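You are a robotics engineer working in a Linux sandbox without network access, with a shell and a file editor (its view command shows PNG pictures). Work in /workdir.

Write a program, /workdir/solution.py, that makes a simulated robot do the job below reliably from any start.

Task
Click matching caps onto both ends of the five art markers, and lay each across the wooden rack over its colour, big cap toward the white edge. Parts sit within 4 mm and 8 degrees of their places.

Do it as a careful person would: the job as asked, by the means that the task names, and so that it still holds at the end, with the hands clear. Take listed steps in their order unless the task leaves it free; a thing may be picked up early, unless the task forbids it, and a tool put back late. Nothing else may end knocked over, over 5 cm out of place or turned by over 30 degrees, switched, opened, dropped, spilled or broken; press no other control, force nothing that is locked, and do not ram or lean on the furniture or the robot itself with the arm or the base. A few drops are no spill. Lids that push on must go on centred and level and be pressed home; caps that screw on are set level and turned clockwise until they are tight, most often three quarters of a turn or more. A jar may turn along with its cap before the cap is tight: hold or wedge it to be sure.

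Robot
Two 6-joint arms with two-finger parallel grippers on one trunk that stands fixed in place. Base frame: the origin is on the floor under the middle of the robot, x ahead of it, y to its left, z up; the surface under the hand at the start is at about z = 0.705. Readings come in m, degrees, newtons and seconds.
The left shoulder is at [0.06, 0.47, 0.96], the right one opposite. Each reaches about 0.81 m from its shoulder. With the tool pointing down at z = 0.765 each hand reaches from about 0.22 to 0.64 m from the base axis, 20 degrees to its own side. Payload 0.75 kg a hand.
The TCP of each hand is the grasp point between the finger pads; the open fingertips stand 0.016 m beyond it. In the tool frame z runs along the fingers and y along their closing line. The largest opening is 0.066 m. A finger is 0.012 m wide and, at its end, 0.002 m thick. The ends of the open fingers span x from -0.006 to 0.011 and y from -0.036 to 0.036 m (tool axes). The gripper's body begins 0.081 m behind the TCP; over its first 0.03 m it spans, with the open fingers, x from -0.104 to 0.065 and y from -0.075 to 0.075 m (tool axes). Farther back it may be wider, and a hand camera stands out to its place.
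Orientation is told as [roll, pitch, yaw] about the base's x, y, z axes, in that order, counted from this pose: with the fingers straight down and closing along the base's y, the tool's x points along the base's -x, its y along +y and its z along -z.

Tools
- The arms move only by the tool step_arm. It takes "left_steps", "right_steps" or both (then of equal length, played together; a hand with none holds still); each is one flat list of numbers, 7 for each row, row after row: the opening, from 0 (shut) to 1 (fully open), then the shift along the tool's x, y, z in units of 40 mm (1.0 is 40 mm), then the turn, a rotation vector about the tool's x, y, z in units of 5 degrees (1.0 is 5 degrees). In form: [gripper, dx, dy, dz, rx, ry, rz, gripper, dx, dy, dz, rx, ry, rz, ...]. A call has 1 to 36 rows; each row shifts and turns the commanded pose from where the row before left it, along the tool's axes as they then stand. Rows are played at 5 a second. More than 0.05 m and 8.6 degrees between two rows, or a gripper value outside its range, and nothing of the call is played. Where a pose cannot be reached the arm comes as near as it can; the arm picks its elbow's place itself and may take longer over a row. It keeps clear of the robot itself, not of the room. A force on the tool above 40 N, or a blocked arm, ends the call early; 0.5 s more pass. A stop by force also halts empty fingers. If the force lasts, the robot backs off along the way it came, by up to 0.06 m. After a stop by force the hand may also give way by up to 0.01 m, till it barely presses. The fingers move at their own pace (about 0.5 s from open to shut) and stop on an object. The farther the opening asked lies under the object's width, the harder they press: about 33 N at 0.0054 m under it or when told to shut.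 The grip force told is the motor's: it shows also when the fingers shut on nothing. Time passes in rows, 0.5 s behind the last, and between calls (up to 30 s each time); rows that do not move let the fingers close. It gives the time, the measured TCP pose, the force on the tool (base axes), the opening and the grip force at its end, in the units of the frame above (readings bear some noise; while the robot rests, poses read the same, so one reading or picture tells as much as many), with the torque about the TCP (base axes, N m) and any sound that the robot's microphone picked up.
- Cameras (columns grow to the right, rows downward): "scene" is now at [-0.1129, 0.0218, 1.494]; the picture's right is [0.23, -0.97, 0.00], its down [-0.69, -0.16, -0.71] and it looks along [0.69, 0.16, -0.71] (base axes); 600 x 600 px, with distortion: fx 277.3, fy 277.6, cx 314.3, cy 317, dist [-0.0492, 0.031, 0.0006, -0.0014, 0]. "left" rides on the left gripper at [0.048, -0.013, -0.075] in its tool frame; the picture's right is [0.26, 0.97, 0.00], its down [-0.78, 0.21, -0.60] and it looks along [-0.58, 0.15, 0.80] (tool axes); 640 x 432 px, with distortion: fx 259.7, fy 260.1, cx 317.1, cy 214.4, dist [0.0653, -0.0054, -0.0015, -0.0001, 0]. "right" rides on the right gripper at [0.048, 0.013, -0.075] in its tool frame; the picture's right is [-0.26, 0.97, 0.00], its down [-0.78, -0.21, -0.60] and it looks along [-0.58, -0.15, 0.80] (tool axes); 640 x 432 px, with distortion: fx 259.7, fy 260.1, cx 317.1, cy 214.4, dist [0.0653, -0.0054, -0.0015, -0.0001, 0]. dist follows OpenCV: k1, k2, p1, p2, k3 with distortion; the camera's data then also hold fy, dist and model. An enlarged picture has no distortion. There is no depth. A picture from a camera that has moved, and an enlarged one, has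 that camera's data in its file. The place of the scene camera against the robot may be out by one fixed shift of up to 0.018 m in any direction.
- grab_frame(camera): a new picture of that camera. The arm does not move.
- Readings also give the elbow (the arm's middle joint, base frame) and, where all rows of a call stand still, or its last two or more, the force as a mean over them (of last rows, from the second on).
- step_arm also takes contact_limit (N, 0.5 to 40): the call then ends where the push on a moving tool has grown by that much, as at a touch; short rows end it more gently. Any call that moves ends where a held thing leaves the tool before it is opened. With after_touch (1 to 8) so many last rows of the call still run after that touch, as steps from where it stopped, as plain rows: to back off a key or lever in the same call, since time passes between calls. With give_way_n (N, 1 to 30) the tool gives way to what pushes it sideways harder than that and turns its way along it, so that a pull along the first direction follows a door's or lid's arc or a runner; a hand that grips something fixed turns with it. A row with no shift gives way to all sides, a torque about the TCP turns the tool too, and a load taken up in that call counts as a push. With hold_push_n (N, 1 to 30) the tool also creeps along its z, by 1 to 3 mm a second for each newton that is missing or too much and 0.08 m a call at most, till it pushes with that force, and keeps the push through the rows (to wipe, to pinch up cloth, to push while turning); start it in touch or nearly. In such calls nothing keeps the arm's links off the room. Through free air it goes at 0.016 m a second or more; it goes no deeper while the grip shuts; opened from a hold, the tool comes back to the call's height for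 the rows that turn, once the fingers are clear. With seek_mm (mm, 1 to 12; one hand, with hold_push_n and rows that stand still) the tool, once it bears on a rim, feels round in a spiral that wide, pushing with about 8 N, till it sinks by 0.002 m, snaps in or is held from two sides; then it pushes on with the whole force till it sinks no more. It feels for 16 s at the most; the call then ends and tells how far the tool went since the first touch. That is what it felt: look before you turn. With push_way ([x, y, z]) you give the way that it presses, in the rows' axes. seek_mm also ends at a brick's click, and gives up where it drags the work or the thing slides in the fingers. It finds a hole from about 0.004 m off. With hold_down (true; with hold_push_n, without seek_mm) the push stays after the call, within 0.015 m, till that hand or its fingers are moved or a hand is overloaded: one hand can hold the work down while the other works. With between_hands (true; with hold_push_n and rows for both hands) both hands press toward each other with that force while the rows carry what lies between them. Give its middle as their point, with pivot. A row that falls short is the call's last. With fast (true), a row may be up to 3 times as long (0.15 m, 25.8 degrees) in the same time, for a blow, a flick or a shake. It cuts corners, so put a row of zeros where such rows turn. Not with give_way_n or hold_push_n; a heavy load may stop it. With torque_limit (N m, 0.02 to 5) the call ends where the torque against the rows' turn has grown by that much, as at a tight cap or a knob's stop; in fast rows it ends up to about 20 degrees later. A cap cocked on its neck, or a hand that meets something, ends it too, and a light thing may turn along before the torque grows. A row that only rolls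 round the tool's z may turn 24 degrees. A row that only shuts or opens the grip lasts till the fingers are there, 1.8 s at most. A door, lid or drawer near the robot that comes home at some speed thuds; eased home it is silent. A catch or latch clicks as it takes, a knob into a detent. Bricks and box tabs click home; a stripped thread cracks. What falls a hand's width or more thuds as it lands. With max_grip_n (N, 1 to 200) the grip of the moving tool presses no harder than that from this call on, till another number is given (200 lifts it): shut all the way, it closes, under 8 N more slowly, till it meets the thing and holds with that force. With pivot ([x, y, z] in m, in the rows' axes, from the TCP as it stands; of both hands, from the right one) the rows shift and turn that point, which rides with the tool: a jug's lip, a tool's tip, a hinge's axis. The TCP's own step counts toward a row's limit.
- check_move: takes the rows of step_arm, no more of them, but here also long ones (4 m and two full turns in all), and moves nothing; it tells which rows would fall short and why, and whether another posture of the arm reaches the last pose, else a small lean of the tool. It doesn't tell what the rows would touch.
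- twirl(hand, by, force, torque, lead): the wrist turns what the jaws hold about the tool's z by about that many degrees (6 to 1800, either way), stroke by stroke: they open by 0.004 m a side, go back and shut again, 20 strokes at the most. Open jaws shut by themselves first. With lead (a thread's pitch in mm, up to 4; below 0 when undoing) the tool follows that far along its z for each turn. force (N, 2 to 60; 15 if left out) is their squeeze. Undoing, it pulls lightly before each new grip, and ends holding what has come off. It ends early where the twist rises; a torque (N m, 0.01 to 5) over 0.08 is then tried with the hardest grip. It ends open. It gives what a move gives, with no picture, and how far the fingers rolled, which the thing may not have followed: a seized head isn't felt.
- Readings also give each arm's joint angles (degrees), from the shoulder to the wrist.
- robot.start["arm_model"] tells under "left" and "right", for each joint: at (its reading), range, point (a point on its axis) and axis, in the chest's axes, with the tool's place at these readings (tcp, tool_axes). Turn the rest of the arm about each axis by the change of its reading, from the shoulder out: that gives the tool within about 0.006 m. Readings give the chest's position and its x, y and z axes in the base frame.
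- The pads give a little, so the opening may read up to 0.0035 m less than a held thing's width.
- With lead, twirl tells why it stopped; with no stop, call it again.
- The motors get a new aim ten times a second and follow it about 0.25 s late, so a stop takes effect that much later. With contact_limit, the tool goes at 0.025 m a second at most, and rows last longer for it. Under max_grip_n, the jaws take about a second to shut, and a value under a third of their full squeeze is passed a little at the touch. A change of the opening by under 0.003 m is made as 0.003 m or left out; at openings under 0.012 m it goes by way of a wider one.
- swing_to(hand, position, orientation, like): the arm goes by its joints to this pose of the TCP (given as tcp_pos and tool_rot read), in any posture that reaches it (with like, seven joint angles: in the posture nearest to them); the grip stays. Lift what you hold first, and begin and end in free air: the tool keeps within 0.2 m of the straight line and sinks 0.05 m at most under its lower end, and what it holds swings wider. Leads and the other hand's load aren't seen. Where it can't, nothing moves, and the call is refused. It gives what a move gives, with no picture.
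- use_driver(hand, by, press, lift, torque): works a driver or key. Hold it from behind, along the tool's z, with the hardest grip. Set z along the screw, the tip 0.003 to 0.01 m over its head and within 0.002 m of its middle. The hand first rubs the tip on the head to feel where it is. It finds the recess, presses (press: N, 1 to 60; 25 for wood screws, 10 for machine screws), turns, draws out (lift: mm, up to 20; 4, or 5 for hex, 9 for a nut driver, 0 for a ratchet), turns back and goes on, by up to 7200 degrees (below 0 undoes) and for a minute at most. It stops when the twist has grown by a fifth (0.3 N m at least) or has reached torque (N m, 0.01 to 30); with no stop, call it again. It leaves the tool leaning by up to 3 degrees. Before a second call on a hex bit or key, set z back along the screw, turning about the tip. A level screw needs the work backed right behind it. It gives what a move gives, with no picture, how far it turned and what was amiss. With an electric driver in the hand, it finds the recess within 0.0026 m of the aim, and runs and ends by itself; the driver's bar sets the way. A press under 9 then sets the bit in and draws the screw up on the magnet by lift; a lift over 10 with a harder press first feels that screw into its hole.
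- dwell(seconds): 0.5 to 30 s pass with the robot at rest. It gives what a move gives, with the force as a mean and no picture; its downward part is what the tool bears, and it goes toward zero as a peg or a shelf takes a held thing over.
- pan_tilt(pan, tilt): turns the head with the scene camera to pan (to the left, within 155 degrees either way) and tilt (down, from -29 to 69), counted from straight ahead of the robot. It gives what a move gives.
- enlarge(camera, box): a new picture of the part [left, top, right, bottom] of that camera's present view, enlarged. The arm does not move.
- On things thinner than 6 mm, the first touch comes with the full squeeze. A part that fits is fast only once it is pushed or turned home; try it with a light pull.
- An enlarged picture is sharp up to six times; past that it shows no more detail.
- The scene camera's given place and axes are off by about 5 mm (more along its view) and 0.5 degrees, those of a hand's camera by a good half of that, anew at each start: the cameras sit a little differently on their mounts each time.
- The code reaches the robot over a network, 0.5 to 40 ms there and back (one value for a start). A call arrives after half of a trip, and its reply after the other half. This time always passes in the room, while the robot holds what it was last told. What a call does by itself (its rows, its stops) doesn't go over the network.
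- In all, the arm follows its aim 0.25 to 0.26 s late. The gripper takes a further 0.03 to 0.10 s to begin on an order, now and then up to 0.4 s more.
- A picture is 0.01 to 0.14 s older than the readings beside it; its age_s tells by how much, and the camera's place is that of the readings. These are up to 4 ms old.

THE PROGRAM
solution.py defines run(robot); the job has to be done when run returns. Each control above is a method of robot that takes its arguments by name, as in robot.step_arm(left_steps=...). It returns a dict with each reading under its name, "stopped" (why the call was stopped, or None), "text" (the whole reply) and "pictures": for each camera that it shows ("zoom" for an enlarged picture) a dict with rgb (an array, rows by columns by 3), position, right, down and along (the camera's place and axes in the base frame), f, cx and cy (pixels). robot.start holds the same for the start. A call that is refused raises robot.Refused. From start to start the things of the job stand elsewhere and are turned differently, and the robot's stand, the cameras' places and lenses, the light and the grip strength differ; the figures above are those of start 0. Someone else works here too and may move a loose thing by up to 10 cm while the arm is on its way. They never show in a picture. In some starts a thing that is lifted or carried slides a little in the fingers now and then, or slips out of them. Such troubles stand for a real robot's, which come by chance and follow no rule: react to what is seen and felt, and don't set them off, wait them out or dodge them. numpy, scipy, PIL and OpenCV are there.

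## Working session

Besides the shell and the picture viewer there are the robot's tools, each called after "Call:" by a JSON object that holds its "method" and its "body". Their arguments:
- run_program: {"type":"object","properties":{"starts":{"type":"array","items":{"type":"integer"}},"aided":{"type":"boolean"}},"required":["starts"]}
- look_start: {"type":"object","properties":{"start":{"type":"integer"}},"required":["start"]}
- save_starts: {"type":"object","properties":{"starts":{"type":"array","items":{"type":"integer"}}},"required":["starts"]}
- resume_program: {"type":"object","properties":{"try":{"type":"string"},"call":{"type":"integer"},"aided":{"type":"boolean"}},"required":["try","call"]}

Start 0 reads:
clock: 0.0
left_tcp_pos: [0.3302, 0.128, 0.9895]
left_tool_rot: [0.5, 0.5, -0.1]
left_contact_force: [0.5, 0.1, 0.1]
left_ft_torque: [-0.02, -0.04, -0.01]
left_gripper_width: 0.066
left_grip_force: 0.0
left_joint angles: [51.7, 16.3, 0.0, 81.8, 0.1, 82.7, 51.5]
left_elbow: [0.148, 0.3591, 1.231]
right_tcp_pos: [0.4432, -0.2599, 0.9494]
right_tool_rot: [-0.4, 0.4, 0.1]
right_contact_force: [0.1, 0.0, 0.0]
right_ft_torque: [0.0, 0.02, -0.01]
right_gripper_width: 0.066
right_grip_force: 0.1
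right_joint angles: [28.8, 18.0, 0.0, 87.0, -0.1, 75.6, 28.7]
right_elbow: [0.1909, -0.3981, 1.2271]
chest position: [-0.0001, 0.0002, 0.9601]
chest axes: [[1.0, 0.0, 0.0], [0.0, 1.0, 0.0], [0.0, 0.0, 1.0]]
head pan, tilt: [13.1, 44.9]
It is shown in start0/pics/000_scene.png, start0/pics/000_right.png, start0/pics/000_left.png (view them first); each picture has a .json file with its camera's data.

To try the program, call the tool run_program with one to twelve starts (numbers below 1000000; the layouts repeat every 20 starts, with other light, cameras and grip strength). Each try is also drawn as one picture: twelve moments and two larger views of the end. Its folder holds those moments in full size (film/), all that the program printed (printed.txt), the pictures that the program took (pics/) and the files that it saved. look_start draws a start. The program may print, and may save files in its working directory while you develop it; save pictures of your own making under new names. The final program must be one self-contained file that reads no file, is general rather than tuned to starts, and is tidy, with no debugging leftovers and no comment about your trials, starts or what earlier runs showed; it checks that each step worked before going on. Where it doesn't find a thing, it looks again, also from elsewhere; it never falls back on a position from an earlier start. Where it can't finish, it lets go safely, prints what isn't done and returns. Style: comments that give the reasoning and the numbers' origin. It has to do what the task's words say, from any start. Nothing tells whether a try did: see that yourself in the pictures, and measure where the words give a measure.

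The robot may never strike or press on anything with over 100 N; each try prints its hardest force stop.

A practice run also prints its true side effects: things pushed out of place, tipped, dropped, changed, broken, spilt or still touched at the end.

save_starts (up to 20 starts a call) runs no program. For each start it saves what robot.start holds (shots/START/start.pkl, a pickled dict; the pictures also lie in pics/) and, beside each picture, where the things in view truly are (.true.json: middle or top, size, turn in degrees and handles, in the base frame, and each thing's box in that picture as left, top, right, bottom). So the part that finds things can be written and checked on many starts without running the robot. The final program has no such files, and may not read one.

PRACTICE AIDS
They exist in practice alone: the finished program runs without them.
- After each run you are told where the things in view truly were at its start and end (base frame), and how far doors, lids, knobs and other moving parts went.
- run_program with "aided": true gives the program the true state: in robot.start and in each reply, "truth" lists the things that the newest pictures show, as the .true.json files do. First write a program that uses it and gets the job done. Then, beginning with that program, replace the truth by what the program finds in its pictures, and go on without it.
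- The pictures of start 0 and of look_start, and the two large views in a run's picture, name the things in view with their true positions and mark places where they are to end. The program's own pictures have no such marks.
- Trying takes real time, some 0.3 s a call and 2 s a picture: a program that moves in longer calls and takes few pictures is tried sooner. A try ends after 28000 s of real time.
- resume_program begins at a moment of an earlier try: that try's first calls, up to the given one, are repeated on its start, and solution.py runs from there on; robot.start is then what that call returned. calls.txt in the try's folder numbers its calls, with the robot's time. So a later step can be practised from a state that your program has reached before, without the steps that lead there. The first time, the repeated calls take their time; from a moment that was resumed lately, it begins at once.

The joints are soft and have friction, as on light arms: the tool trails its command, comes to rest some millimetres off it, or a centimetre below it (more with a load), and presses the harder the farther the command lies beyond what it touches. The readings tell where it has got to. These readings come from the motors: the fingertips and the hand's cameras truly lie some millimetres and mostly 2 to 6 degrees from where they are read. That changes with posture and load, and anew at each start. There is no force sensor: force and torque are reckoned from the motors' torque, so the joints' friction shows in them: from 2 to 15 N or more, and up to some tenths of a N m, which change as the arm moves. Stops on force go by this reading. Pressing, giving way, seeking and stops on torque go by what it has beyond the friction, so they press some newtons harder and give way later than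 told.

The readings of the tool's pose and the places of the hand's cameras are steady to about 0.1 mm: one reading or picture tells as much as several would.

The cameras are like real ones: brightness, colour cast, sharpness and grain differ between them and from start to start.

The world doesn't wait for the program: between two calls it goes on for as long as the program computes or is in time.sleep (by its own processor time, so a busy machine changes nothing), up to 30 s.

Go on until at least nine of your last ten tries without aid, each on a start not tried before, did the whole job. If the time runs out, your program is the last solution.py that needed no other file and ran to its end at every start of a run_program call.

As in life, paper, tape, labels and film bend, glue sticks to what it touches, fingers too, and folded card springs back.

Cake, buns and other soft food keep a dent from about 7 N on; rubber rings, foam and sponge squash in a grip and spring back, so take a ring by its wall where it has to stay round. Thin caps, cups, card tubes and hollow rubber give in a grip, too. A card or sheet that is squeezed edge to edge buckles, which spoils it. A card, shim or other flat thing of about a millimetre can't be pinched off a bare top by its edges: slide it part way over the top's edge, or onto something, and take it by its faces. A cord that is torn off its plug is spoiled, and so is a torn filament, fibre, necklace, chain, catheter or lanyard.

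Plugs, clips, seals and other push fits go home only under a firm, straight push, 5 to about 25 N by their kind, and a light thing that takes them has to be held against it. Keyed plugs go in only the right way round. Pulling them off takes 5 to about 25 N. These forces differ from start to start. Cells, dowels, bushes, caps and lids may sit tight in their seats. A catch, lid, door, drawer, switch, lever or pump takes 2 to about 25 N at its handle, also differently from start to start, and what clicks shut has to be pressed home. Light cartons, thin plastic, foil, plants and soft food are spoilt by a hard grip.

```bash
cd /workdir; ls -laR . | head -50; for f in start0/pics/*.json; do echo $f; cat $f; echo; done; nproc; free -g; python3 -V; pip list 2>/dev/null
```

```text
.:
total 16
drwxr-xr-x  4 agent agent 4096 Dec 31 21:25 .
drwxr-xr-x 22 root  root  4096 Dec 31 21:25 ..
drwxr-xr-x  2 agent agent 4096 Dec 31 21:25 pics
drwxr-xr-x  3 agent agent 4096 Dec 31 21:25 start0

./pics:
total 8
drwxr-xr-x 2 agent agent 4096 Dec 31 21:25 .
drwxr-xr-x 4 agent agent 4096 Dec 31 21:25 ..

./start0:
total 12
drwxr-xr-x 3 agent agent 4096 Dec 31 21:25 .
drwxr-xr-x 4 agent agent 4096 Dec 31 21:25 ..
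drwxr-xr-x 2 agent agent 4096 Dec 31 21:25 pics

./start0/pics:
total 1244
drwxr-xr-x 2 agent agent   4096 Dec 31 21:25 .
drwxr-xr-x 3 agent agent   4096 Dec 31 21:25 ..
-rw-r--r-- 1 agent agent    276 Jan  1  1970 000_left.json
-rw-r--r-- 1 agent agent 395609 Jan  1  1970 000_left.png
-rw-r--r-- 1 agent agent    280 Jan  1  1970 000_right.json
-rw-r--r-- 1 agent agent 303012 Jan  1  1970 000_right.png
-rw-r--r-- 1 agent agent    273 Jan  1  1970 000_scene.json
-rw-r--r-- 1 agent agent 552952 Jan  1  1970 000_scene.png
start0/pics/000_left.json
{"position": [0.2839, 0.1148, 1.0644], "right": [-0.2552, 0.9668, 0.0116], "down": [0.7803, 0.1989, 0.593], "along": [0.571, 0.1604, -0.8052], "f": 259.7, "cx": 317.1, "cy": 214.4, "fy": 260.1, "dist": [0.0653, -0.0054, -0.0015, -0.0001, 0], "model": "radial", "age_s": 0.048}
start0/pics/000_right.json
{"position": [0.3952, -0.2463, 1.0244], "right": [0.254, 0.9671, -0.0077], "down": [0.7804, -0.2002, 0.5925], "along": [0.5715, -0.1565, -0.8055], "f": 259.7, "cx": 317.1, "cy": 214.4, "fy": 260.1, "dist": [0.0653, -0.0054, -0.0015, -0.0001, 0], "model": "radial", "age_s": 0.014}
start0/pics/000_scene.json
{"position": [-0.1129, 0.0218, 1.494], "right": [0.226, -0.9741, 0.0], "down": [-0.6876, -0.1595, -0.7084], "along": [0.69, 0.1601, -0.7059], "f": 277.3, "cx": 314.3, "cy": 317.0, "fy": 277.6, "dist": [-0.0492, 0.031, 0.0006, -0.0014, 0], "model": "radial", "age_s": 0.023}
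2
               total        used        free      shared  buff/cache   available
Mem:               3           0           3           0           0           3
Swap:              0           0           0
Python 3.13.15
```

View /workdir/start0/pics/000_scene.png

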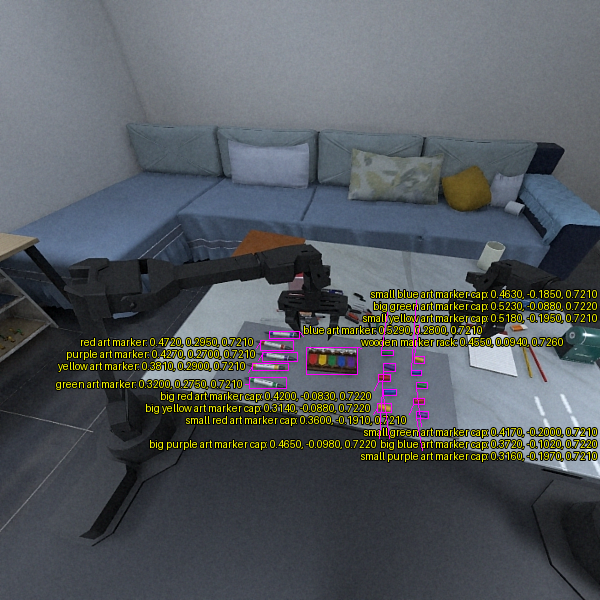

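View /workdir/start0/pics/000_right.png

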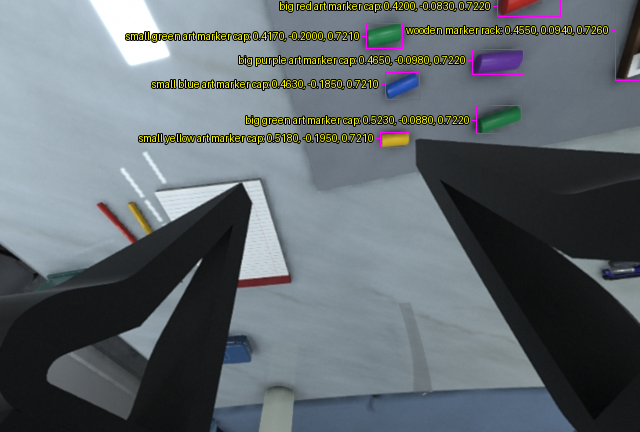

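View /workdir/start0/pics/000_left.png

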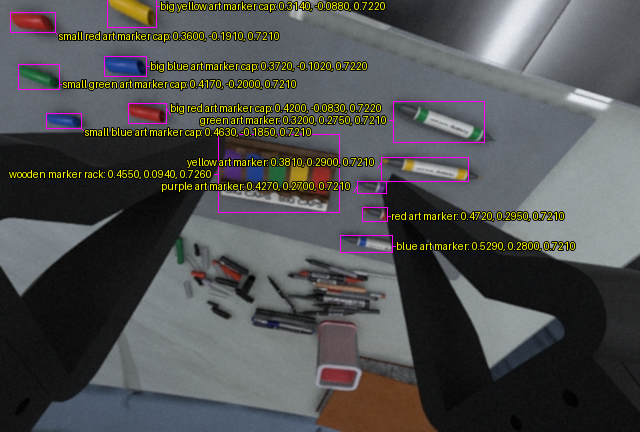

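Call:
{"method": "save_starts", "body": {"starts": [0,1,2,3,4,5,6,7,8,9,10,11,12,13,14,15,16,17,18,19]}}

```text
shots/0: start.pkl, pics/000_scene.true.json, pics/000_right.true.json, pics/000_left.true.json
shots/1: start.pkl, pics/000_scene.true.json, pics/000_right.true.json, pics/000_left.true.json
shots/2: start.pkl, pics/000_scene.true.json, pics/000_right.true.json, pics/000_left.true.json
shots/3: start.pkl, pics/000_scene.true.json, pics/000_right.true.json, pics/000_left.true.json
shots/4: start.pkl, pics/000_scene.true.json, pics/000_right.true.json, pics/000_left.true.json
shots/5: start.pkl, pics/000_scene.true.json, pics/000_right.true.json, pics/000_left.true.json
shots/6: start.pkl, pics/000_scene.true.json, pics/000_right.true.json, pics/000_left.true.json
shots/7: start.pkl, pics/000_scene.true.json, pics/000_right.true.json, pics/000_left.true.json
shots/8: start.pkl, pics/000_scene.true.json, pics/000_right.true.json, pics/000_left.true.json
shots/9: start.pkl, pics/000_scene.true.json, pics/000_right.true.json, pics/000_left.true.json
shots/10: start.pkl, pics/000_scene.true.json, pics/000_right.true.json, pics/000_left.true.json
shots/11: start.pkl, pics/000_scene.true.json, pics/000_right.true.json, pics/000_left.true.json
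shots/12: start.pkl, pics/000_scene.true.json, pics/000_right.true.json, pics/000_left.true.json
shots/13: start.pkl, pics/000_scene.true.json, pics/000_right.true.json, pics/000_left.true.json
shots/14: start.pkl, pics/000_scene.true.json, pics/000_right.true.json, pics/000_left.true.json
shots/15: start.pkl, pics/000_scene.true.json, pics/000_right.true.json, pics/000_left.true.json
shots/16: start.pkl, pics/000_scene.true.json, pics/000_right.true.json, pics/000_left.true.json
shots/17: start.pkl, pics/000_scene.true.json, pics/000_right.true.json, pics/000_left.true.json
shots/18: start.pkl, pics/000_scene.true.json, pics/000_right.true.json, pics/000_left.true.json
shots/19: start.pkl, pics/000_scene.true.json, pics/000_right.true.json, pics/000_left.true.json
```

Call:
{"method": "look_start", "body": {"start": 1}}

```text
clock: 0.0
left_tcp_pos: [0.3503, 0.0512, 1.013]
left_tool_rot: [0.7, 0.5, -0.1]
left_contact_force: [1.0, -1.5, 0.8]
left_ft_torque: [0.04, 0.03, 0.01]
left_gripper_width: 0.066
left_grip_force: 0.0
left_joint angles: [55.3, 33.3, 0.0, 50.0, 0.0, 97.6, 55.2]
left_elbow: [0.1821, 0.2938, 1.1781]
right_tcp_pos: [0.4145, -0.2901, 1.0155]
right_tool_rot: [-0.4, 0.5, 0.1]
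right_contact_force: [0.0, 0.1, -0.3]
right_ft_torque: [-0.01, -0.03, -0.02]
right_gripper_width: 0.066
right_grip_force: 0.0
right_joint angles: [27.0, 8.2, 0.0, 88.2, -0.1, 84.3, 26.8]
right_elbow: [0.1499, -0.424, 1.249]
chest position: [0.0001, -0.0001, 0.9602]
chest axes: [[1.0, -0.0002, 0.0], [0.0002, 1.0, 0.0], [0.0, 0.0, 1.0]]
head pan, tilt: [6.0, 62.9]
pictures: runs/002_start1/pics/000_scene.png, runs/002_start1/pics/000_right.png, runs/002_start1/pics/000_left.png
```

```bash
cd /workdir; python3 -c "
import json
d=json.load(open('shots/0/pics/000_scene.true.json'))
print(type(d))
for t in (d if isinstance(d,list) else d.items()): print(t)
import pickle
s=pickle.load(open('shots/0/start.pkl','rb'))
for k,v in s.items():
    if k=='pictures':
        for c,p in v.items(): print(c,{a:(b.shape if hasattr(b,'shape') and a=='rgb' else b) for a,b in p.items()})
    else: print(repr(k),v)
"; python3 -c "import numpy,scipy,cv2,PIL;print(numpy.__version__,scipy.__version__,cv2.__version__,PIL.__version__)"; python3 -c "import matplotlib"; which gcc g++; ls shots/0/pics
```

```text
<class 'dict'>
('time_s', 0.0)
('things', [{'name': 'wooden marker rack', 'centre': [0.455, 0.094, 0.726], 'size': [0.094, 0.168, 0.023], 'yaw': 7.0, 'tilt': 0, 'foot_top_z': [0.714, 0.737], 'box': [306, 347, 357, 374]}, {'name': 'red art marker', 'centre': [0.472, 0.295, 0.721], 'size': [0.015, 0.015, 0.12], 'yaw': 92.0, 'tilt': 90, 'foot_top_z': [0.714, 0.729], 'box': [260, 340, 293, 350]}, {'name': 'yellow art marker', 'centre': [0.381, 0.29, 0.721], 'size': [0.015, 0.015, 0.12], 'yaw': 101.0, 'tilt': 90, 'foot_top_z': [0.714, 0.729], 'box': [252, 363, 288, 370]}, {'name': 'green art marker', 'centre': [0.32, 0.275, 0.721], 'size': [0.015, 0.015, 0.12], 'yaw': 93.0, 'tilt': 90, 'foot_top_z':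 [0.714, 0.729], 'box': [249, 377, 286, 388]}, {'name': 'blue art marker', 'centre': [0.529, 0.28, 0.721], 'size': [0.015, 0.015, 0.12], 'yaw': 99.0, 'tilt': 90, 'foot_top_z': [0.714, 0.729], 'box': [269, 331, 299, 338]}, {'name': 'purple art marker', 'centre': [0.427, 0.27, 0.721], 'size': [0.015, 0.015, 0.12], 'yaw': 97.0, 'tilt': 90, 'foot_top_z': [0.714, 0.729], 'box': [262, 352, 297, 361]}, {'name': 'big red art marker cap', 'centre': [0.42, -0.083, 0.722], 'size': [0.016, 0.016, 0.036], 'yaw': 101.0, 'tilt': 90, 'foot_top_z': [0.714, 0.73], 'box': [378, 374, 390, 381]}, {'name': 'small red art marker cap', 'centre': [0.36, -0.191, 0.721], 'size': [0.014, 0.014, 0.03], 'yaw': 105.0, 'tilt': 90, 'foot_top_z': [0.714, 0.728], 'box': [413, 398, 424, 404]}, {'name': 'big yellow art marker cap', 'centre': [0.314, -0.088, 0.722], 'size': [0.016, 0.016, 0.036], 'yaw': 90.0, 'tilt': 90, 'foot_top_z': [0.714, 0.73], 'box': [377, 403, 391, 412]}, {'name': 'small yellow art marker cap', 'centre': [0.518, -0.195, 0.721], 'size': [0.014, 0.014, 0.03], 'yaw': 82.0, 'tilt': 90, 'foot_top_z': [0.714, 0.728], 'box': [414, 356, 424, 363]}, {'name': 'big green art marker cap', 'centre': [0.523, -0.088, 0.722], 'size': [0.016, 0.016, 0.036], 'yaw': 105.0, 'tilt': 90, 'foot_top_z': [0.714, 0.73], 'box': [381, 350, 393, 355]}, {'name': 'small green art marker cap', 'centre': [0.417, -0.2, 0.721], 'size': [0.014, 0.014, 0.03], 'yaw': 86.0, 'tilt': 90, 'foot_top_z': [0.714, 0.728], 'box': [416, 382, 427, 388]}, {'name': 'big blue art marker cap', 'centre': [0.372, -0.102, 0.722], 'size': [0.016, 0.016, 0.036], 'yaw': 111.0, 'tilt': 90, 'foot_top_z': [0.714, 0.73], 'box': [383, 389, 396, 395]}, {'name': 'small blue art marker cap', 'centre': [0.463, -0.185, 0.721], 'size': [0.014, 0.014, 0.03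], 'yaw': 100.0, 'tilt': 90, 'foot_top_z': [0.714, 0.728], 'box': [411, 370, 421, 375]}, {'name': 'big purple art marker cap', 'centre': [0.465, -0.098, 0.722], 'size': [0.016, 0.016, 0.036], 'yaw': 86.0, 'tilt': 90, 'foot_top_z': [0.714, 0.73], 'box': [383, 363, 395, 371]}, {'name': 'small purple art marker cap', 'centre': [0.316, -0.197, 0.721], 'size': [0.014, 0.014, 0.03], 'yaw': 90.0, 'tilt': 90, 'foot_top_z': [0.714, 0.728], 'box': [416, 411, 428, 418]}])
'stopped' None
'text' clock: 0.0
left_tcp_pos: [0.3302, 0.128, 0.9895]
left_tool_rot: [0.5, 0.5, -0.1]
left_contact_force: [0.5, 0.1, 0.1]
left_ft_torque: [-0.02, -0.04, -0.01]
left_gripper_width: 0.066
left_grip_force: 0.0
left_joint angles: [51.7, 16.3, 0.0, 81.8, 0.1, 82.7, 51.5]
left_elbow: [0.148, 0.3591, 1.231]
right_tcp_pos: [0.4432, -0.2599, 0.9494]
right_tool_rot: [-0.4, 0.4, 0.1]
right_contact_force: [0.1, 0.0, 0.0]
right_ft_torque: [0.0, 0.02, -0.01]
right_gripper_width: 0.066
right_grip_force: 0.1
right_joint angles: [28.8, 18.0, 0.0, 87.0, -0.1, 75.6, 28.7]
right_elbow: [0.1909, -0.3981, 1.2271]
chest position: [-0.0001, 0.0002, 0.9601]
chest axes: [[1.0, 0.0, 0.0], [0.0, 1.0, 0.0], [0.0, 0.0, 1.0]]
head pan, tilt: [13.1, 44.9]
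'clock' 0.0
'left_tcp_pos' [0.3302, 0.128, 0.9895]
'left_tool_rot' [0.5, 0.5, -0.1]
'left_contact_force' [0.5, 0.1, 0.1]
'left_ft_torque' [-0.02, -0.04, -0.01]
'left_gripper_width' 0.066
'left_grip_force' 0.0
'left_joint angles' [51.7, 16.3, 0.0, 81.8, 0.1, 82.7, 51.5]
'left_elbow' [0.148, 0.3591, 1.231]
'right_tcp_pos' [0.4432, -0.2599, 0.9494]
'right_tool_rot' [-0.4, 0.4, 0.1]
'right_contact_force' [0.1, 0.0, 0.0]
'right_ft_torque' [0.0, 0.02, -0.01]
'right_gripper_width' 0.066
'right_grip_force' 0.1
'right_joint angles' [28.8, 18.0, 0.0, 87.0, -0.1, 75.6, 28.7]
'right_elbow' [0.1909, -0.3981, 1.2271]
'chest position' [-0.0001, 0.0002, 0.9601]
'chest axes' [[1.0, 0.0, 0.0], [0.0, 1.0, 0.0], [0.0, 0.0, 1.0]]
'head pan, tilt' [13.1, 44.9]
scene {'position': array([-0.1129,  0.0218,  1.494 ]), 'right': array([ 0.226 , -0.9741,  0.    ]), 'down': array([-0.6876, -0.1595, -0.7084]), 'along': array([ 0.69  ,  0.1601, -0.7059]), 'f': 277.3, 'cx': 314.3, 'cy': 317.0, 'fy': 277.6, 'dist': array([-0.0492,  0.031 ,  0.0006, -0.0014,  0.    ]), 'model': 'radial', 'age_s': 0.023, 'rgb': (600, 600, 3)}
right {'position': array([ 0.3952, -0.2463,  1.0244]), 'right': array([ 0.254 ,  0.9671, -0.0077]), 'down': array([ 0.7804, -0.2002,  0.5925]), 'along': array([ 0.5715, -0.1565, -0.8055]), 'f': 259.7, 'cx': 317.1, 'cy': 214.4, 'fy': 260.1, 'dist': array([ 0.0653, -0.0054, -0.0015, -0.0001,  0.    ]), 'model': 'radial', 'age_s': 0.014, 'rgb': (432, 640, 3)}
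left {'position': array([0.2839, 0.1148, 1.0644]), 'right': array([-0.2552,  0.9668,  0.0116]), 'down': array([0.7803, 0.1989, 0.593 ]), 'along': array([ 0.571 ,  0.1604, -0.8052]), 'f': 259.7, 'cx': 317.1, 'cy': 214.4, 'fy': 260.1, 'dist': array([ 0.0653, -0.0054, -0.0015, -0.0001,  0.    ]), 'model': 'radial', 'age_s': 0.048, 'rgb': (432, 640, 3)}
'arm_model' {'left': {'at': [51.67, 16.26, 0.0, 81.78, 0.06, 82.69, 51.54], 'range': [[-175.0, 175.0], [-104.0, 70.0], [0.0, 0.0], [2.0, 178.0], [-175.0, 175.0], [-105.0, 126.0], [-175.0, 175.0]], 'point': [[0.06, 0.47, -0.048], [0.06, 0.47, 0.0], [0.06, 0.47, 0.0], [0.1475, 0.3593, 0.2713], [0.2704, 0.2039, 0.2434], [0.3318, 0.1262, 0.2294], [0.3309, 0.1272, 0.1246]], 'axis': [[0.0, 0.0, -1.0], [0.7844, 0.6202, 0.0], [0.0, 0.0, 0.0], [0.7844, 0.6202, 0.0], [-0.6141, 0.7767, 0.1399], [0.7843, 0.6203, -0.0011], [0.0087, -0.0093, 0.9999]], 'slides': [False, False, False, False, False, False, False], 'tcp': [0.3301, 0.1281, 0.0296], 'tool_axes': [[-1.0, 0.0012, 0.008], [0.0013, 1.0, 0.0093], [-0.0079, 0.0093, -0.9999]]}, 'right': {'at': [28.8, 18.0, 0.0, 87.04, -0.11, 75.55, 28.69], 'range': [[-175.0, 175.0], [-104.0, 70.0], [0.0, 0.0], [2.0, 178.0], [-175.0, 175.0], [-105.0, 126.0], [-175.0, 175.0]], 'point': [[0.06, -0.47, -0.0481], [0.06, -0.47, 0.0], [0.06, -0.47, 0.0], [0.1909, -0.3981, 0.2669], [0.3601, -0.305, 0.215], [0.4448, -0.2585, 0.1891], [0.4439, -0.2592, 0.0843]], 'axis': [[0.0, 0.0, 1.0], [-0.4817, 0.8763, 0.0], [0.0, 0.0, 0.0], [-0.4817, 0.8763, 0.0], [0.8463, 0.4652, -0.2595], [-0.4822, 0.8761, -0.0019], [-0.0082, -0.0066, -0.9999]], 'slides': [False, False, False, False, False, False, False], 'tcp': [0.4432, -0.2598, -0.0107], 'tool_axes': [[-1.0, -0.0015, 0.0074], [-0.0016, 1.0, -0.0066], [-0.0074, -0.0066, -1.0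]]}}
2.3.5 1.16.1 4.12.0 12.3.0
000_left.json
000_left.png
000_left.true.json
000_right.json
000_right.png
000_right.true.json
000_scene.json
000_scene.png
000_scene.true.jsonTraceback (most recent call last):
  File "<string>", line 1, in <module>
    import matplotlib
ModuleNotFoundError: No module named 'matplotlib'
which: no gcc in (/usr/local/sbin:/usr/local/bin:/usr/sbin:/usr/bin:/sbin:/bin)
which: no g++ in (/usr/local/sbin:/usr/local/bin:/usr/sbin:/usr/bin:/sbin:/bin)
```

View /workdir/runs/002_start1/pics/000_scene.png

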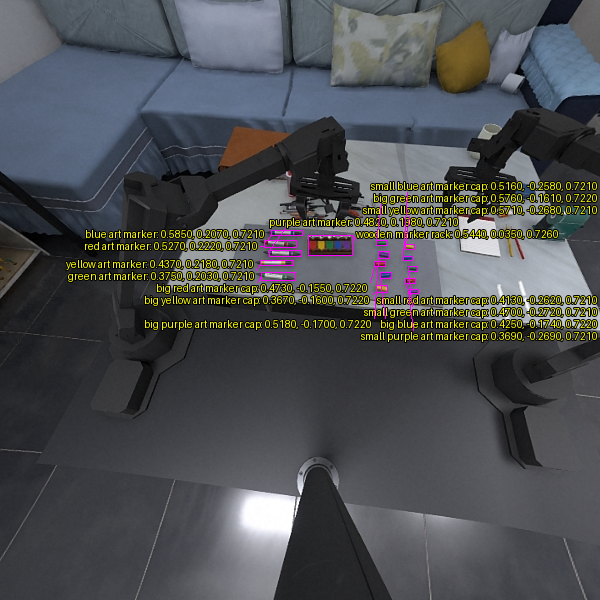

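```bash
cd /workdir; cat > tab.py <<'E'
import json,pickle,numpy as np
for s in range(20):
    d=json.load(open(f'shots/{s}/pics/000_scene.true.json'))
    st=pickle.load(open(f'shots/{s}/start.pkl','rb'))
    print('---',s,st['head pan, tilt'],st['left_tcp_pos'],st['right_tcp_pos'],st['pictures']['scene']['position'], st['arm_model']['left']['point'][1],st['arm_model']['right']['point'][1], st['chest position'])
    for kind in ['rack','marker$','big','small']:
        L=[]
        for t in d['things']:
            n=t['name']
            if (kind=='rack' and 'rack' in n) or (kind=='marker$' and n.endswith('marker')) or (kind in('big','small') and n.startswith(kind)):
                c=n.split()[1 if kind in('big','small') else 0][0]
                L.append((t['centre'][0],f"{c}({t['centre'][0]:.3f},{t['centre'][1]:.3f},{t['centre'][2]:.3f},{t['yaw']:.0f})"+(str(t['size'])+str(t['foot_top_z']) if kind=='rack' else '')))
        print('  ',kind,' '.join(x[1] for x in sorted(L)))
E
python3 tab.py
```

```text
--- 0 [13.1, 44.9] [0.3302, 0.128, 0.9895] [0.4432, -0.2599, 0.9494] [-0.1129  0.0218  1.494 ] [0.06, 0.47, 0.0] [0.06, -0.47, 0.0] [-0.0001, 0.0002, 0.9601]
   rack w(0.455,0.094,0.726,7)[0.094, 0.168, 0.023][0.714, 0.737]
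   marker$ g(0.320,0.275,0.721,93) y(0.381,0.290,0.721,101) p(0.427,0.270,0.721,97) r(0.472,0.295,0.721,92) b(0.529,0.280,0.721,99)
   big y(0.314,-0.088,0.722,90) b(0.372,-0.102,0.722,111) r(0.420,-0.083,0.722,101) p(0.465,-0.098,0.722,86) g(0.523,-0.088,0.722,105)
   small p(0.316,-0.197,0.721,90) r(0.360,-0.191,0.721,105) g(0.417,-0.200,0.721,86) b(0.463,-0.185,0.721,100) y(0.518,-0.195,0.721,82)
--- 1 [6.0, 62.9] [0.3503, 0.0512, 1.013] [0.4145, -0.2901, 1.0155] [-0.1343  0.0077  1.4671] [0.06, 0.47, 0.0] [0.06, -0.47, 0.0] [0.0001, -0.0001, 0.9602]
   rack w(0.544,0.035,0.726,7)[0.094, 0.168, 0.023][0.714, 0.737]
   marker$ g(0.375,0.203,0.721,98) y(0.437,0.218,0.721,106) p(0.482,0.198,0.721,102) r(0.527,0.222,0.721,97) b(0.585,0.207,0.721,104)
   big y(0.367,-0.160,0.722,96) b(0.425,-0.174,0.722,116) r(0.473,-0.155,0.722,107) p(0.518,-0.170,0.722,92) g(0.576,-0.161,0.722,110)
   small p(0.369,-0.269,0.721,90) r(0.413,-0.262,0.721,105) g(0.470,-0.272,0.721,86) b(0.516,-0.258,0.721,100) y(0.571,-0.268,0.721,82)
--- 2 [9.5, 52.9] [0.3731, 0.1895, 1.0034] [0.3983, -0.1269, 0.9623] [-0.1209  0.0144  1.4811] [0.06, 0.47, 0.0] [0.06, -0.47, 0.0] [0.0, 0.0, 0.96]
   rack w(0.545,0.159,0.726,-4)[0.094, 0.168, 0.023][0.714, 0.737]
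   marker$ g(0.320,0.325,0.721,105) y(0.381,0.340,0.721,113) p(0.427,0.320,0.721,109) r(0.472,0.345,0.721,104) b(0.529,0.330,0.721,111)
   big y(0.314,-0.038,0.722,106) b(0.372,-0.052,0.722,124) r(0.420,-0.033,0.722,116) p(0.465,-0.048,0.722,102) g(0.523,-0.038,0.722,118)
   small p(0.316,-0.147,0.721,92) r(0.360,-0.141,0.721,107) g(0.417,-0.150,0.721,88) b(0.463,-0.135,0.721,102) y(0.518,-0.145,0.721,83)
--- 3 [9.3, 55.2] [0.4332, 0.3109, 1.0411] [0.4413, -0.7333, 0.9204] [-0.1238  0.0136  1.4777] [0.06, 0.47, 0.0] [0.06, -0.47, 0.0] [-0.0, 0.0, 0.96]
   rack w(0.330,0.159,0.726,23)[0.094, 0.168, 0.023][0.714, 0.737]
   marker$ g(0.321,0.347,0.721,75) y(0.383,0.362,0.721,83) p(0.428,0.341,0.721,79) r(0.473,0.365,0.721,74) b(0.531,0.350,0.721,81)
   big y(0.311,-0.016,0.722,69) b(0.369,-0.031,0.722,89) r(0.417,-0.012,0.722,79) p(0.462,-0.027,0.722,65) g(0.520,-0.018,0.722,82)
   small p(0.312,-0.125,0.721,88) r(0.356,-0.119,0.721,103) g(0.413,-0.129,0.721,84) b(0.460,-0.115,0.721,98) y(0.514,-0.125,0.721,80)
--- 4 [4.8, 57.6] [0.3295, 0.131, 0.9924] [0.3801, -0.1739, 0.955] [-0.1264  0.0069  1.4743] [0.06, 0.47, 0.0] [0.06, -0.47, 0.0] [-0.0001, 0.0, 0.9601]
   rack w(0.491,0.025,0.726,84)[0.094, 0.168, 0.023][0.714, 0.737]
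   marker$ g(0.368,0.247,0.721,91) y(0.429,0.262,0.721,100) p(0.475,0.241,0.721,96) r(0.520,0.266,0.721,90) b(0.577,0.251,0.721,98)
   big y(0.360,-0.116,0.722,88) b(0.418,-0.131,0.722,109) r(0.466,-0.111,0.722,99) p(0.511,-0.126,0.722,84) g(0.569,-0.117,0.722,103)
   small p(0.362,-0.225,0.721,90) r(0.406,-0.219,0.721,105) g(0.463,-0.229,0.721,86) b(0.509,-0.214,0.721,100) y(0.564,-0.224,0.721,82)
--- 5 [3.4, 53.1] [0.3333, 0.1202, 1.0246] [0.4144, -0.1886, 0.9487] [-0.1202  0.0053  1.4808] [0.06, 0.47, 0.0] [0.06, -0.47, 0.0] [-0.0, 0.0, 0.9601]
   rack w(0.564,0.073,0.727,-74)[0.094, 0.168, 0.023][0.714, 0.739]
   marker$ g(0.320,0.325,0.721,93) y(0.381,0.340,0.721,101) p(0.427,0.320,0.721,97) r(0.472,0.345,0.721,92) b(0.529,0.330,0.721,99)
   big y(0.314,-0.038,0.722,90) b(0.372,-0.053,0.722,110) r(0.420,-0.033,0.722,101) p(0.465,-0.048,0.722,86) g(0.522,-0.038,0.722,104)
   small p(0.316,-0.147,0.721,90) r(0.360,-0.141,0.721,105) g(0.417,-0.150,0.721,86) b(0.463,-0.135,0.721,100) y(0.518,-0.145,0.721,82)
--- 6 [-2.1, 63.3] [0.4056, 0.1002, 0.9502] [0.3998, -0.203, 0.9604] [-0.1346 -0.0026  1.4666] [0.06, 0.47, 0.0] [0.06, -0.47, 0.0] [0.0001, 0.0001, 0.9599]
   rack w(0.504,0.038,0.726,96)[0.094, 0.168, 0.023][0.714, 0.737]
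   marker$ g(0.270,0.275,0.721,91) y(0.331,0.290,0.721,100) p(0.377,0.270,0.721,95) r(0.422,0.295,0.721,90) b(0.479,0.280,0.721,97)
   big y(0.264,-0.088,0.722,88) b(0.322,-0.102,0.722,109) r(0.370,-0.083,0.722,99) p(0.415,-0.098,0.722,84) g(0.473,-0.088,0.722,102)
   small p(0.266,-0.197,0.721,90) r(0.310,-0.191,0.721,105) g(0.367,-0.200,0.721,86) b(0.413,-0.185,0.721,100) y(0.468,-0.195,0.721,82)
--- 7 [3.0, 50.2] [0.3293, 0.1303, 1.0486] [0.3291, -0.1309, 1.0535] [-0.1165  0.0047  1.4852] [0.06, 0.47, 0.0] [0.06, -0.47, 0.0] [-0.0001, 0.0, 0.9601]
   rack w(0.341,0.086,0.726,-162)[0.094, 0.168, 0.023][0.714, 0.737]
   marker$ g(0.315,0.296,0.721,79) y(0.376,0.312,0.721,87) p(0.422,0.292,0.721,83) r(0.466,0.318,0.721,78) b(0.524,0.304,0.721,85)
   big y(0.313,-0.067,0.722,73) b(0.372,-0.081,0.722,93) r(0.419,-0.061,0.722,83) p(0.464,-0.075,0.722,69) g(0.522,-0.064,0.722,86)
   small p(0.317,-0.176,0.721,89) r(0.361,-0.169,0.721,105) g(0.418,-0.178,0.721,85) b(0.464,-0.163,0.721,100) y(0.519,-0.172,0.721,81)
--- 8 [-8.5, 43.1] [0.341, 0.0964, 1.0326] [0.3678, -0.1985, 0.9847] [-0.1096 -0.0146  1.497 ] [0.06, 0.47, 0.0] [0.06, -0.47, 0.0] [-0.0001, -0.0001, 0.9599]
   rack w(0.523,0.006,0.726,-41)[0.094, 0.168, 0.023][0.714, 0.737]
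   marker$ g(0.320,0.225,0.721,102) y(0.381,0.240,0.721,110) p(0.427,0.220,0.721,106) r(0.472,0.245,0.721,101) b(0.529,0.230,0.721,108)
   big y(0.314,-0.138,0.722,102) b(0.372,-0.153,0.722,120) r(0.420,-0.133,0.722,112) p(0.465,-0.148,0.722,98) g(0.522,-0.138,0.722,115)
   small p(0.316,-0.247,0.721,91) r(0.360,-0.241,0.721,106) g(0.417,-0.250,0.721,87) b(0.463,-0.235,0.721,101) y(0.518,-0.245,0.721,83)
--- 9 [-7.0, 58.3] [0.3372, 0.1081, 1.0248] [0.4126, -0.2075, 0.9657] [-0.1276 -0.0097  1.4733] [0.06, 0.47, 0.0] [0.06, -0.47, 0.0] [-0.0001, 0.0002, 0.9601]
   rack w(0.527,0.070,0.725,78)[0.094, 0.168, 0.023][0.705, 0.745]
   marker$ g(0.270,0.225,0.721,107) y(0.331,0.240,0.721,115) p(0.377,0.220,0.721,111) r(0.422,0.245,0.721,106) b(0.479,0.230,0.721,113)
   big y(0.264,-0.138,0.722,108) b(0.322,-0.153,0.722,126) r(0.370,-0.133,0.722,118) p(0.415,-0.148,0.722,104) g(0.472,-0.138,0.722,121)
   small p(0.266,-0.247,0.721,92) r(0.310,-0.241,0.721,107) g(0.367,-0.250,0.721,88) b(0.413,-0.235,0.721,102) y(0.468,-0.245,0.721,84)
--- 10 [1.7, 63.3] [0.3521, 0.0371, 0.9947] [0.3552, -0.2209, 1.0488] [-0.1346  0.0022  1.4666] [0.06, 0.47, 0.0] [0.06, -0.47, 0.0] [0.0001, -0.0, 0.9599]
   rack w(0.407,0.012,0.726,0)[0.094, 0.168, 0.023][0.714, 0.737]
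   marker$ g(0.370,0.175,0.721,79) y(0.431,0.190,0.721,88) p(0.477,0.170,0.721,83) r(0.522,0.195,0.721,78) b(0.579,0.180,0.721,86)
   big y(0.364,-0.188,0.722,73) b(0.422,-0.203,0.722,94) r(0.470,-0.183,0.722,85) p(0.515,-0.198,0.722,69) g(0.572,-0.188,0.722,88)
   small p(0.366,-0.297,0.721,89) r(0.410,-0.291,0.721,104) g(0.467,-0.300,0.721,85) b(0.513,-0.285,0.721,99) y(0.568,-0.295,0.721,81)
--- 11 [-13.0, 57.3] [0.4149, 0.053, 0.9511] [0.3029, -0.3237, 1.031] [-0.1278 -0.0182  1.4746] [0.06, 0.47, 0.0] [0.06, -0.47, 0.0] [0.0, -0.0001, 0.9601]
   rack w(0.492,-0.040,0.726,136)[0.094, 0.168, 0.023][0.714, 0.737]
   marker$ g(0.270,0.175,0.721,105) y(0.331,0.190,0.721,112) p(0.377,0.170,0.721,109) r(0.422,0.195,0.721,104) b(0.479,0.180,0.721,111)
   big y(0.264,-0.188,0.722,105) b(0.322,-0.203,0.722,123) r(0.370,-0.183,0.722,115) p(0.415,-0.198,0.722,101) g(0.472,-0.188,0.722,118)
   small p(0.266,-0.297,0.721,92) r(0.310,-0.291,0.721,106) g(0.367,-0.300,0.721,87) b(0.413,-0.285,0.721,101) y(0.468,-0.295,0.721,83)
--- 12 [-1.1, 65.4] [0.2813, 0.0721, 1.0495] [0.3603, -0.213, 1.0318] [-1.3780e-01 -1.3000e-03  1.4641e+00] [0.06, 0.47, 0.0] [0.06, -0.47, 0.0] [0.0002, -0.0, 0.9599]
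   rack w(0.498,0.065,0.726,-125)[0.094, 0.168, 0.023][0.714, 0.737]
   marker$ g(0.270,0.225,0.721,106) y(0.331,0.240,0.721,114) p(0.377,0.220,0.721,110) r(0.422,0.245,0.721,105) b(0.479,0.230,0.721,112)
   big y(0.264,-0.138,0.722,106) b(0.322,-0.152,0.722,124) r(0.370,-0.133,0.722,116) p(0.415,-0.148,0.722,102) g(0.473,-0.138,0.722,119)
   small p(0.266,-0.247,0.721,92) r(0.310,-0.241,0.721,107) g(0.367,-0.250,0.721,88) b(0.413,-0.235,0.721,102) y(0.468,-0.245,0.721,84)
--- 13 [5.8, 49.8] [0.3782, 0.1779, 0.9957] [0.3269, -0.1367, 1.0112] [-0.1163  0.0091  1.486 ] [0.06, 0.47, 0.0] [0.06, -0.47, 0.0] [-0.0001, 0.0001, 0.9599]
   rack w(0.524,0.059,0.726,-152)[0.094, 0.168, 0.023][0.714, 0.737]
   marker$ g(0.420,0.275,0.721,89) y(0.481,0.290,0.721,97) p(0.527,0.270,0.721,93) r(0.572,0.295,0.721,88) b(0.629,0.280,0.721,95)
   big y(0.414,-0.088,0.722,85) b(0.472,-0.103,0.722,106) r(0.520,-0.083,0.722,96) p(0.565,-0.098,0.722,81) g(0.622,-0.088,0.722,99)
   small p(0.416,-0.197,0.721,90) r(0.460,-0.191,0.721,105) g(0.517,-0.200,0.721,86) b(0.563,-0.185,0.721,100) y(0.618,-0.195,0.721,82)
--- 14 [3.5, 42.0] [0.342, 0.0912, 0.9926] [0.3486, -0.232, 1.0002] [-0.1076  0.0061  1.4989] [0.06, 0.47, 0.0] [0.06, -0.47, 0.0] [0.0001, -0.0001, 0.96]
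   rack w(0.513,0.042,0.726,-14)[0.094, 0.168, 0.023][0.714, 0.737]
   marker$ g(0.324,0.212,0.721,101) y(0.385,0.228,0.721,109) p(0.431,0.208,0.721,105) r(0.476,0.233,0.721,100) b(0.533,0.218,0.721,107)
   big y(0.319,-0.150,0.722,100) b(0.377,-0.165,0.722,119) r(0.424,-0.145,0.722,110) p(0.470,-0.160,0.722,96) g(0.527,-0.150,0.722,113)
   small p(0.321,-0.260,0.721,91) r(0.365,-0.253,0.721,106) g(0.422,-0.262,0.721,87) b(0.468,-0.248,0.721,101) y(0.523,-0.257,0.721,83)
--- 15 [14.1, 47.0] [0.3861, 0.1606, 0.9537] [0.3637, -0.2052, 0.9567] [-0.1154  0.0231  1.4906] [0.06, 0.47, 0.0] [0.06, -0.47, 0.0] [0.0, -0.0001, 0.9599]
   rack w(0.459,0.076,0.726,-1)[0.094, 0.168, 0.023][0.714, 0.737]
   marker$ g(0.420,0.275,0.721,80) y(0.481,0.290,0.721,88) p(0.527,0.270,0.721,84) r(0.572,0.295,0.721,79) b(0.629,0.280,0.721,86)
   big y(0.414,-0.088,0.722,74) b(0.472,-0.103,0.722,94) r(0.520,-0.083,0.722,85) p(0.565,-0.098,0.722,70) g(0.622,-0.088,0.722,88)
   small p(0.416,-0.197,0.721,89) r(0.460,-0.191,0.721,104) g(0.517,-0.200,0.721,85) b(0.563,-0.185,0.721,99) y(0.618,-0.195,0.721,81)
--- 16 [-10.5, 56.4] [0.2886, -0.0085, 0.925] [0.3166, -0.3826, 1.0473] [-0.1259 -0.0151  1.4758] [0.06, 0.47, 0.0] [0.06, -0.47, 0.0] [0.0002, -0.0001, 0.9598]
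   rack w(0.320,-0.049,0.726,146)[0.094, 0.168, 0.023][0.714, 0.737]
   marker$ g(0.270,0.125,0.721,82) y(0.331,0.140,0.721,90) p(0.377,0.120,0.721,86) r(0.422,0.145,0.721,80) b(0.479,0.130,0.721,88)
   big y(0.264,-0.238,0.722,76) b(0.322,-0.252,0.722,97) r(0.370,-0.233,0.722,87) p(0.415,-0.248,0.722,72) g(0.473,-0.238,0.722,90)
   small p(0.266,-0.347,0.721,89) r(0.310,-0.341,0.721,104) g(0.367,-0.350,0.721,85) b(0.413,-0.335,0.721,99) y(0.468,-0.345,0.721,81)
--- 17 [-11.3, 57.4] [0.3529, 0.0249, 0.9741] [0.4098, -0.4407, 0.9866] [-0.1273 -0.0159  1.4745] [0.06, 0.47, 0.0] [0.06, -0.47, 0.0] [-0.0001, -0.0001, 0.9599]
   rack w(0.569,-0.089,0.726,-21)[0.094, 0.168, 0.023][0.714, 0.737]
   marker$ g(0.371,0.129,0.721,102) y(0.432,0.145,0.721,110) p(0.478,0.125,0.721,106) r(0.523,0.150,0.721,101) b(0.580,0.136,0.721,108)
   big y(0.368,-0.234,0.722,101) b(0.426,-0.248,0.722,120) r(0.474,-0.228,0.722,111) p(0.519,-0.243,0.722,97) g(0.576,-0.232,0.722,114)
   small p(0.371,-0.343,0.721,92) r(0.415,-0.336,0.721,107) g(0.472,-0.345,0.721,88) b(0.518,-0.330,0.721,102) y(0.573,-0.340,0.721,84)
--- 18 [13.8, 62.4] [0.3798, 0.1753, 0.9828] [0.3892, -0.1507, 0.9712] [-0.1354  0.0176  1.4677] [0.06, 0.47, 0.0] [0.06, -0.47, 0.0] [-0.0001, 0.0001, 0.96]
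   rack w(0.462,0.139,0.726,86)[0.094, 0.168, 0.023][0.714, 0.737]
   marker$ g(0.322,0.318,0.721,94) y(0.384,0.333,0.721,102) p(0.430,0.312,0.721,98) r(0.475,0.337,0.721,93) b(0.532,0.322,0.721,100)
   big y(0.313,-0.044,0.722,91) b(0.371,-0.060,0.722,111) r(0.419,-0.040,0.722,102) p(0.464,-0.056,0.722,87) g(0.522,-0.046,0.722,105)
   small p(0.314,-0.154,0.721,90) r(0.358,-0.147,0.721,105) g(0.415,-0.158,0.721,86) b(0.461,-0.143,0.721,100) y(0.516,-0.154,0.721,82)
--- 19 [-4.1, 66.9] [0.2887, 0.0281, 1.0407] [0.378, -0.2617, 0.9571] [-0.1404 -0.0048  1.4622] [0.06, 0.47, 0.0] [0.06, -0.47, 0.0] [0.0001, 0.0001, 0.96]
   rack w(0.460,0.030,0.726,90)[0.094, 0.168, 0.023][0.714, 0.737]
   marker$ g(0.274,0.197,0.721,100) y(0.335,0.212,0.721,108) p(0.381,0.191,0.721,104) r(0.426,0.216,0.721,99) b(0.483,0.200,0.721,106)
   big y(0.265,-0.165,0.722,99) b(0.323,-0.181,0.722,118) r(0.370,-0.162,0.722,110) p(0.415,-0.177,0.722,95) g(0.473,-0.167,0.722,113)
   small p(0.265,-0.275,0.721,90) r(0.310,-0.269,0.721,105) g(0.366,-0.279,0.721,86) b(0.413,-0.264,0.721,100) y(0.467,-0.275,0.721,82)
```

```bash
cd /workdir; cat > solution.py <<'E'
import numpy as np
def run(robot):
    print(robot.start['truth'] if 'truth' in robot.start else None)
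    r=robot.enlarge(camera='scene', box=[240,320,340,420])
    print(r['text']); print({k:v for k,v in r['pictures']['zoom'].items() if k!='rgb'}, r['pictures']['zoom']['rgb'].shape)
    r=robot.enlarge(camera='scene', box=[350,330,450,430])
    r=robot.enlarge(camera='left', box=[380,80,500,200])
    print(r['text']); print({k:v for k,v in r['pictures']['zoom'].items() if k!='rgb'}, r['pictures']['zoom']['rgb'].shape)
    r=robot.enlarge(camera='left', box=[210,110,350,230])
    r=robot.enlarge(camera='left', box=[0,0,180,140])
    r=robot.enlarge(camera='right', box=[360,0,540,160])
    r=robot.step_arm(left_steps=[1,0,0,1,0,0,0]*3)
    print(r['text']); print(r.keys(), r['pictures'].keys())
    r=robot.grab_frame(camera='left')
    print(r['text']); print(r.keys(), r['pictures'].keys())
    r=robot.check_move(left_steps=[1,0,0,1,0,0,0]*3)
    print(r)
    r=robot.dwell(seconds=0.5)
    print(r['text']); print(r.keys(), r['pictures'].keys())
    print(dir(robot))
E
```

```text
(no output)
```

Call:
{"method": "run_program", "body": {"starts": [0], "aided": true}}

```text
start 0: the program ran to its end; ended at 2 s after 10 calls; force stops 0; side effects: none; picture: runs/003_start0/film.png
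truly, at the start (base frame, m): wooden marker rack middle [0.455, 0.094, 0.726], turned 7.0 degrees; red art marker middle [0.472, 0.295, 0.721], turned 92.0 degrees; yellow art marker middle [0.381, 0.29, 0.721], turned 101.0 degrees; green art marker middle [0.32, 0.275, 0.721], turned 93.0 degrees; blue art marker middle [0.529, 0.28, 0.721], turned 99.0 degrees; purple art marker middle [0.427, 0.27, 0.721], turned 97.0 degrees; big red art marker cap middle [0.42, -0.083, 0.722], turned 101.0 degrees; small red art marker cap middle [0.36, -0.191, 0.721], turned 105.0 degrees; big yellow art marker cap middle [0.314, -0.088, 0.722], turned 90.0 degrees; small yellow art marker cap middle [0.518, -0.195, 0.721], turned 82.0 degrees; big green art marker cap middle [0.523, -0.088, 0.722], turned 105.0 degrees; small green art marker cap middle [0.417, -0.2, 0.721], turned 86.0 degrees; big blue art marker cap middle [0.372, -0.102, 0.722], turned 111.0 degrees; small blue art marker cap middle [0.463, -0.185, 0.721], turned 100.0 degrees; big purple art marker cap middle [0.465, -0.098, 0.722], turned 86.0 degrees; small purple art marker cap middle [0.316, -0.197, 0.721], turned 90.0 degrees
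truly, at the end (base frame, m): wooden marker rack middle [0.455, 0.094, 0.726], turned 7.0 degrees; red art marker middle [0.472, 0.295, 0.721], turned 92.0 degrees; yellow art marker middle [0.381, 0.29, 0.721], turned 101.0 degrees; green art marker middle [0.32, 0.275, 0.721], turned 93.0 degrees; blue art marker middle [0.529, 0.28, 0.721], turned 99.0 degrees; purple art marker middle [0.427, 0.27, 0.721], turned 97.0 degrees; big red art marker cap middle [0.42, -0.083, 0.722], turned 101.0 degrees; small red art marker cap middle [0.36, -0.191, 0.721], turned 105.0 degrees; big yellow art marker cap middle [0.314, -0.088, 0.722], turned 90.0 degrees; small yellow art marker cap middle [0.518, -0.195, 0.721], turned 82.0 degrees; big green art marker cap middle [0.523, -0.088, 0.722], turned 105.0 degrees; small green art marker cap middle [0.417, -0.2, 0.721], turned 86.0 degrees; big blue art marker cap middle [0.372, -0.102, 0.722], turned 111.0 degrees; small blue art marker cap middle [0.463, -0.185, 0.721], turned 100.0 degrees; big purple art marker cap middle [0.465, -0.098, 0.722], turned 86.0 degrees; small purple art marker cap middle [0.316, -0.197, 0.721], turned 90.0 degrees
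size': [0.014, 0.014, 0.03], 'yaw': 86.0, 'tilt': 90, 'foot_top_z': [0.714, 0.728]}, {'name': 'big blue art marker cap', 'centre': [0.372, -0.102, 0.722], 'size': [0.016, 0.016, 0.036], 'yaw': 111.0, 'tilt': 90, 'foot_top_z': [0.714, 0.73]}, {'name': 'small blue art marker cap', 'centre': [0.463, -0.185, 0.721], 'size': [0.014, 0.014, 0.03], 'yaw': 100.0, 'tilt': 90, 'foot_top_z': [0.714, 0.728]}, {'name': 'big purple art marker cap', 'centre': [0.465, -0.098, 0.722], 'size': [0.016, 0.016, 0.036], 'yaw': 86.0, 'tilt': 90, 'foot_top_z': [0.714, 0.73]}, {'name': 'small purple art marker cap', 'centre': [0.316, -0.197, 0.721], 'size': [0.014, 0.014, 0.03], 'yaw': 90.0, 'tilt': 90, 'foot_top_z': [0.714, 0.728]}], 'pictures': {}}
clock: 2.4
left_tcp_pos: [0.3303, 0.1294, 0.877]
left_tool_rot: [0.0, -0.1, 0.1]
left_contact_force: [1.0, -1.0, 5.1]
left_mean force: [1.79, -1.38, 4.81]
left_ft_torque: [0.25, 0.13, -0.03]
left_gripper_width: 0.066
left_grip_force: 0.1
left_joint angles: [51.6, 22.2, 0.0, 95.3, 0.0, 62.5, 51.6]
left_elbow: [0.1651, 0.3381, 1.2149]
right_tcp_pos: [0.4431, -0.2596, 0.9497]
right_tool_rot: [-0.3, 0.5, 0.1]
right_contact_force: [-5.4, -2.8, -3.1]
right_mean force: [-5.23, -2.51, -2.6]
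right_ft_torque: [0.08, -0.28, 0.05]
right_gripper_width: 0.066
right_grip_force: 0.1
right_joint angles: [28.8, 18.0, 0.0, 87.0, 0.0, 75.6, 28.7]
right_elbow: [0.1909, -0.3981, 1.2271]
chest position: [-0.0001, 0.0002, 0.9601]
chest axes: [[1.0, 0.0, 0.0], [0.0, 1.0, 0.0], [0.0, 0.0, 1.0]]
head pan, tilt: [13.1, 44.9]
dict_keys(['stopped', 'text', 'clock', 'left_tcp_pos', 'left_tool_rot', 'left_contact_force', 'left_mean force', 'left_ft_torque', 'left_gripper_width', 'left_grip_force', 'left_joint angles', 'left_elbow', 'right_tcp_pos', 'right_tool_rot', 'right_contact_force', 'right_mean force', 'right_ft_torque', 'right_gripper_width', 'right_grip_force', 'right_joint angles', 'right_elbow', 'chest position', 'chest axes', 'head pan, tilt', 'truth', 'pictures']) dict_keys([])
['Refused', '__class__', '__copy__', '__deepcopy__', '__delattr__', '__dict__', '__dir__', '__doc__', '__eq__', '__firstlineno__', '__format__', '__ge__', '__getattr__', '__getattribute__', '__getstate__', '__gt__', '__hash__', '__init__', '__init_subclass__', '__le__', '__lt__', '__module__', '__ne__', '__new__', '__reduce__', '__reduce_ex__', '__repr__', '__setattr__', '__sizeof__', '__static_attributes__', '__str__', '__subclasshook__', '__weakref__', '_answer', '_n', 'start']
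```

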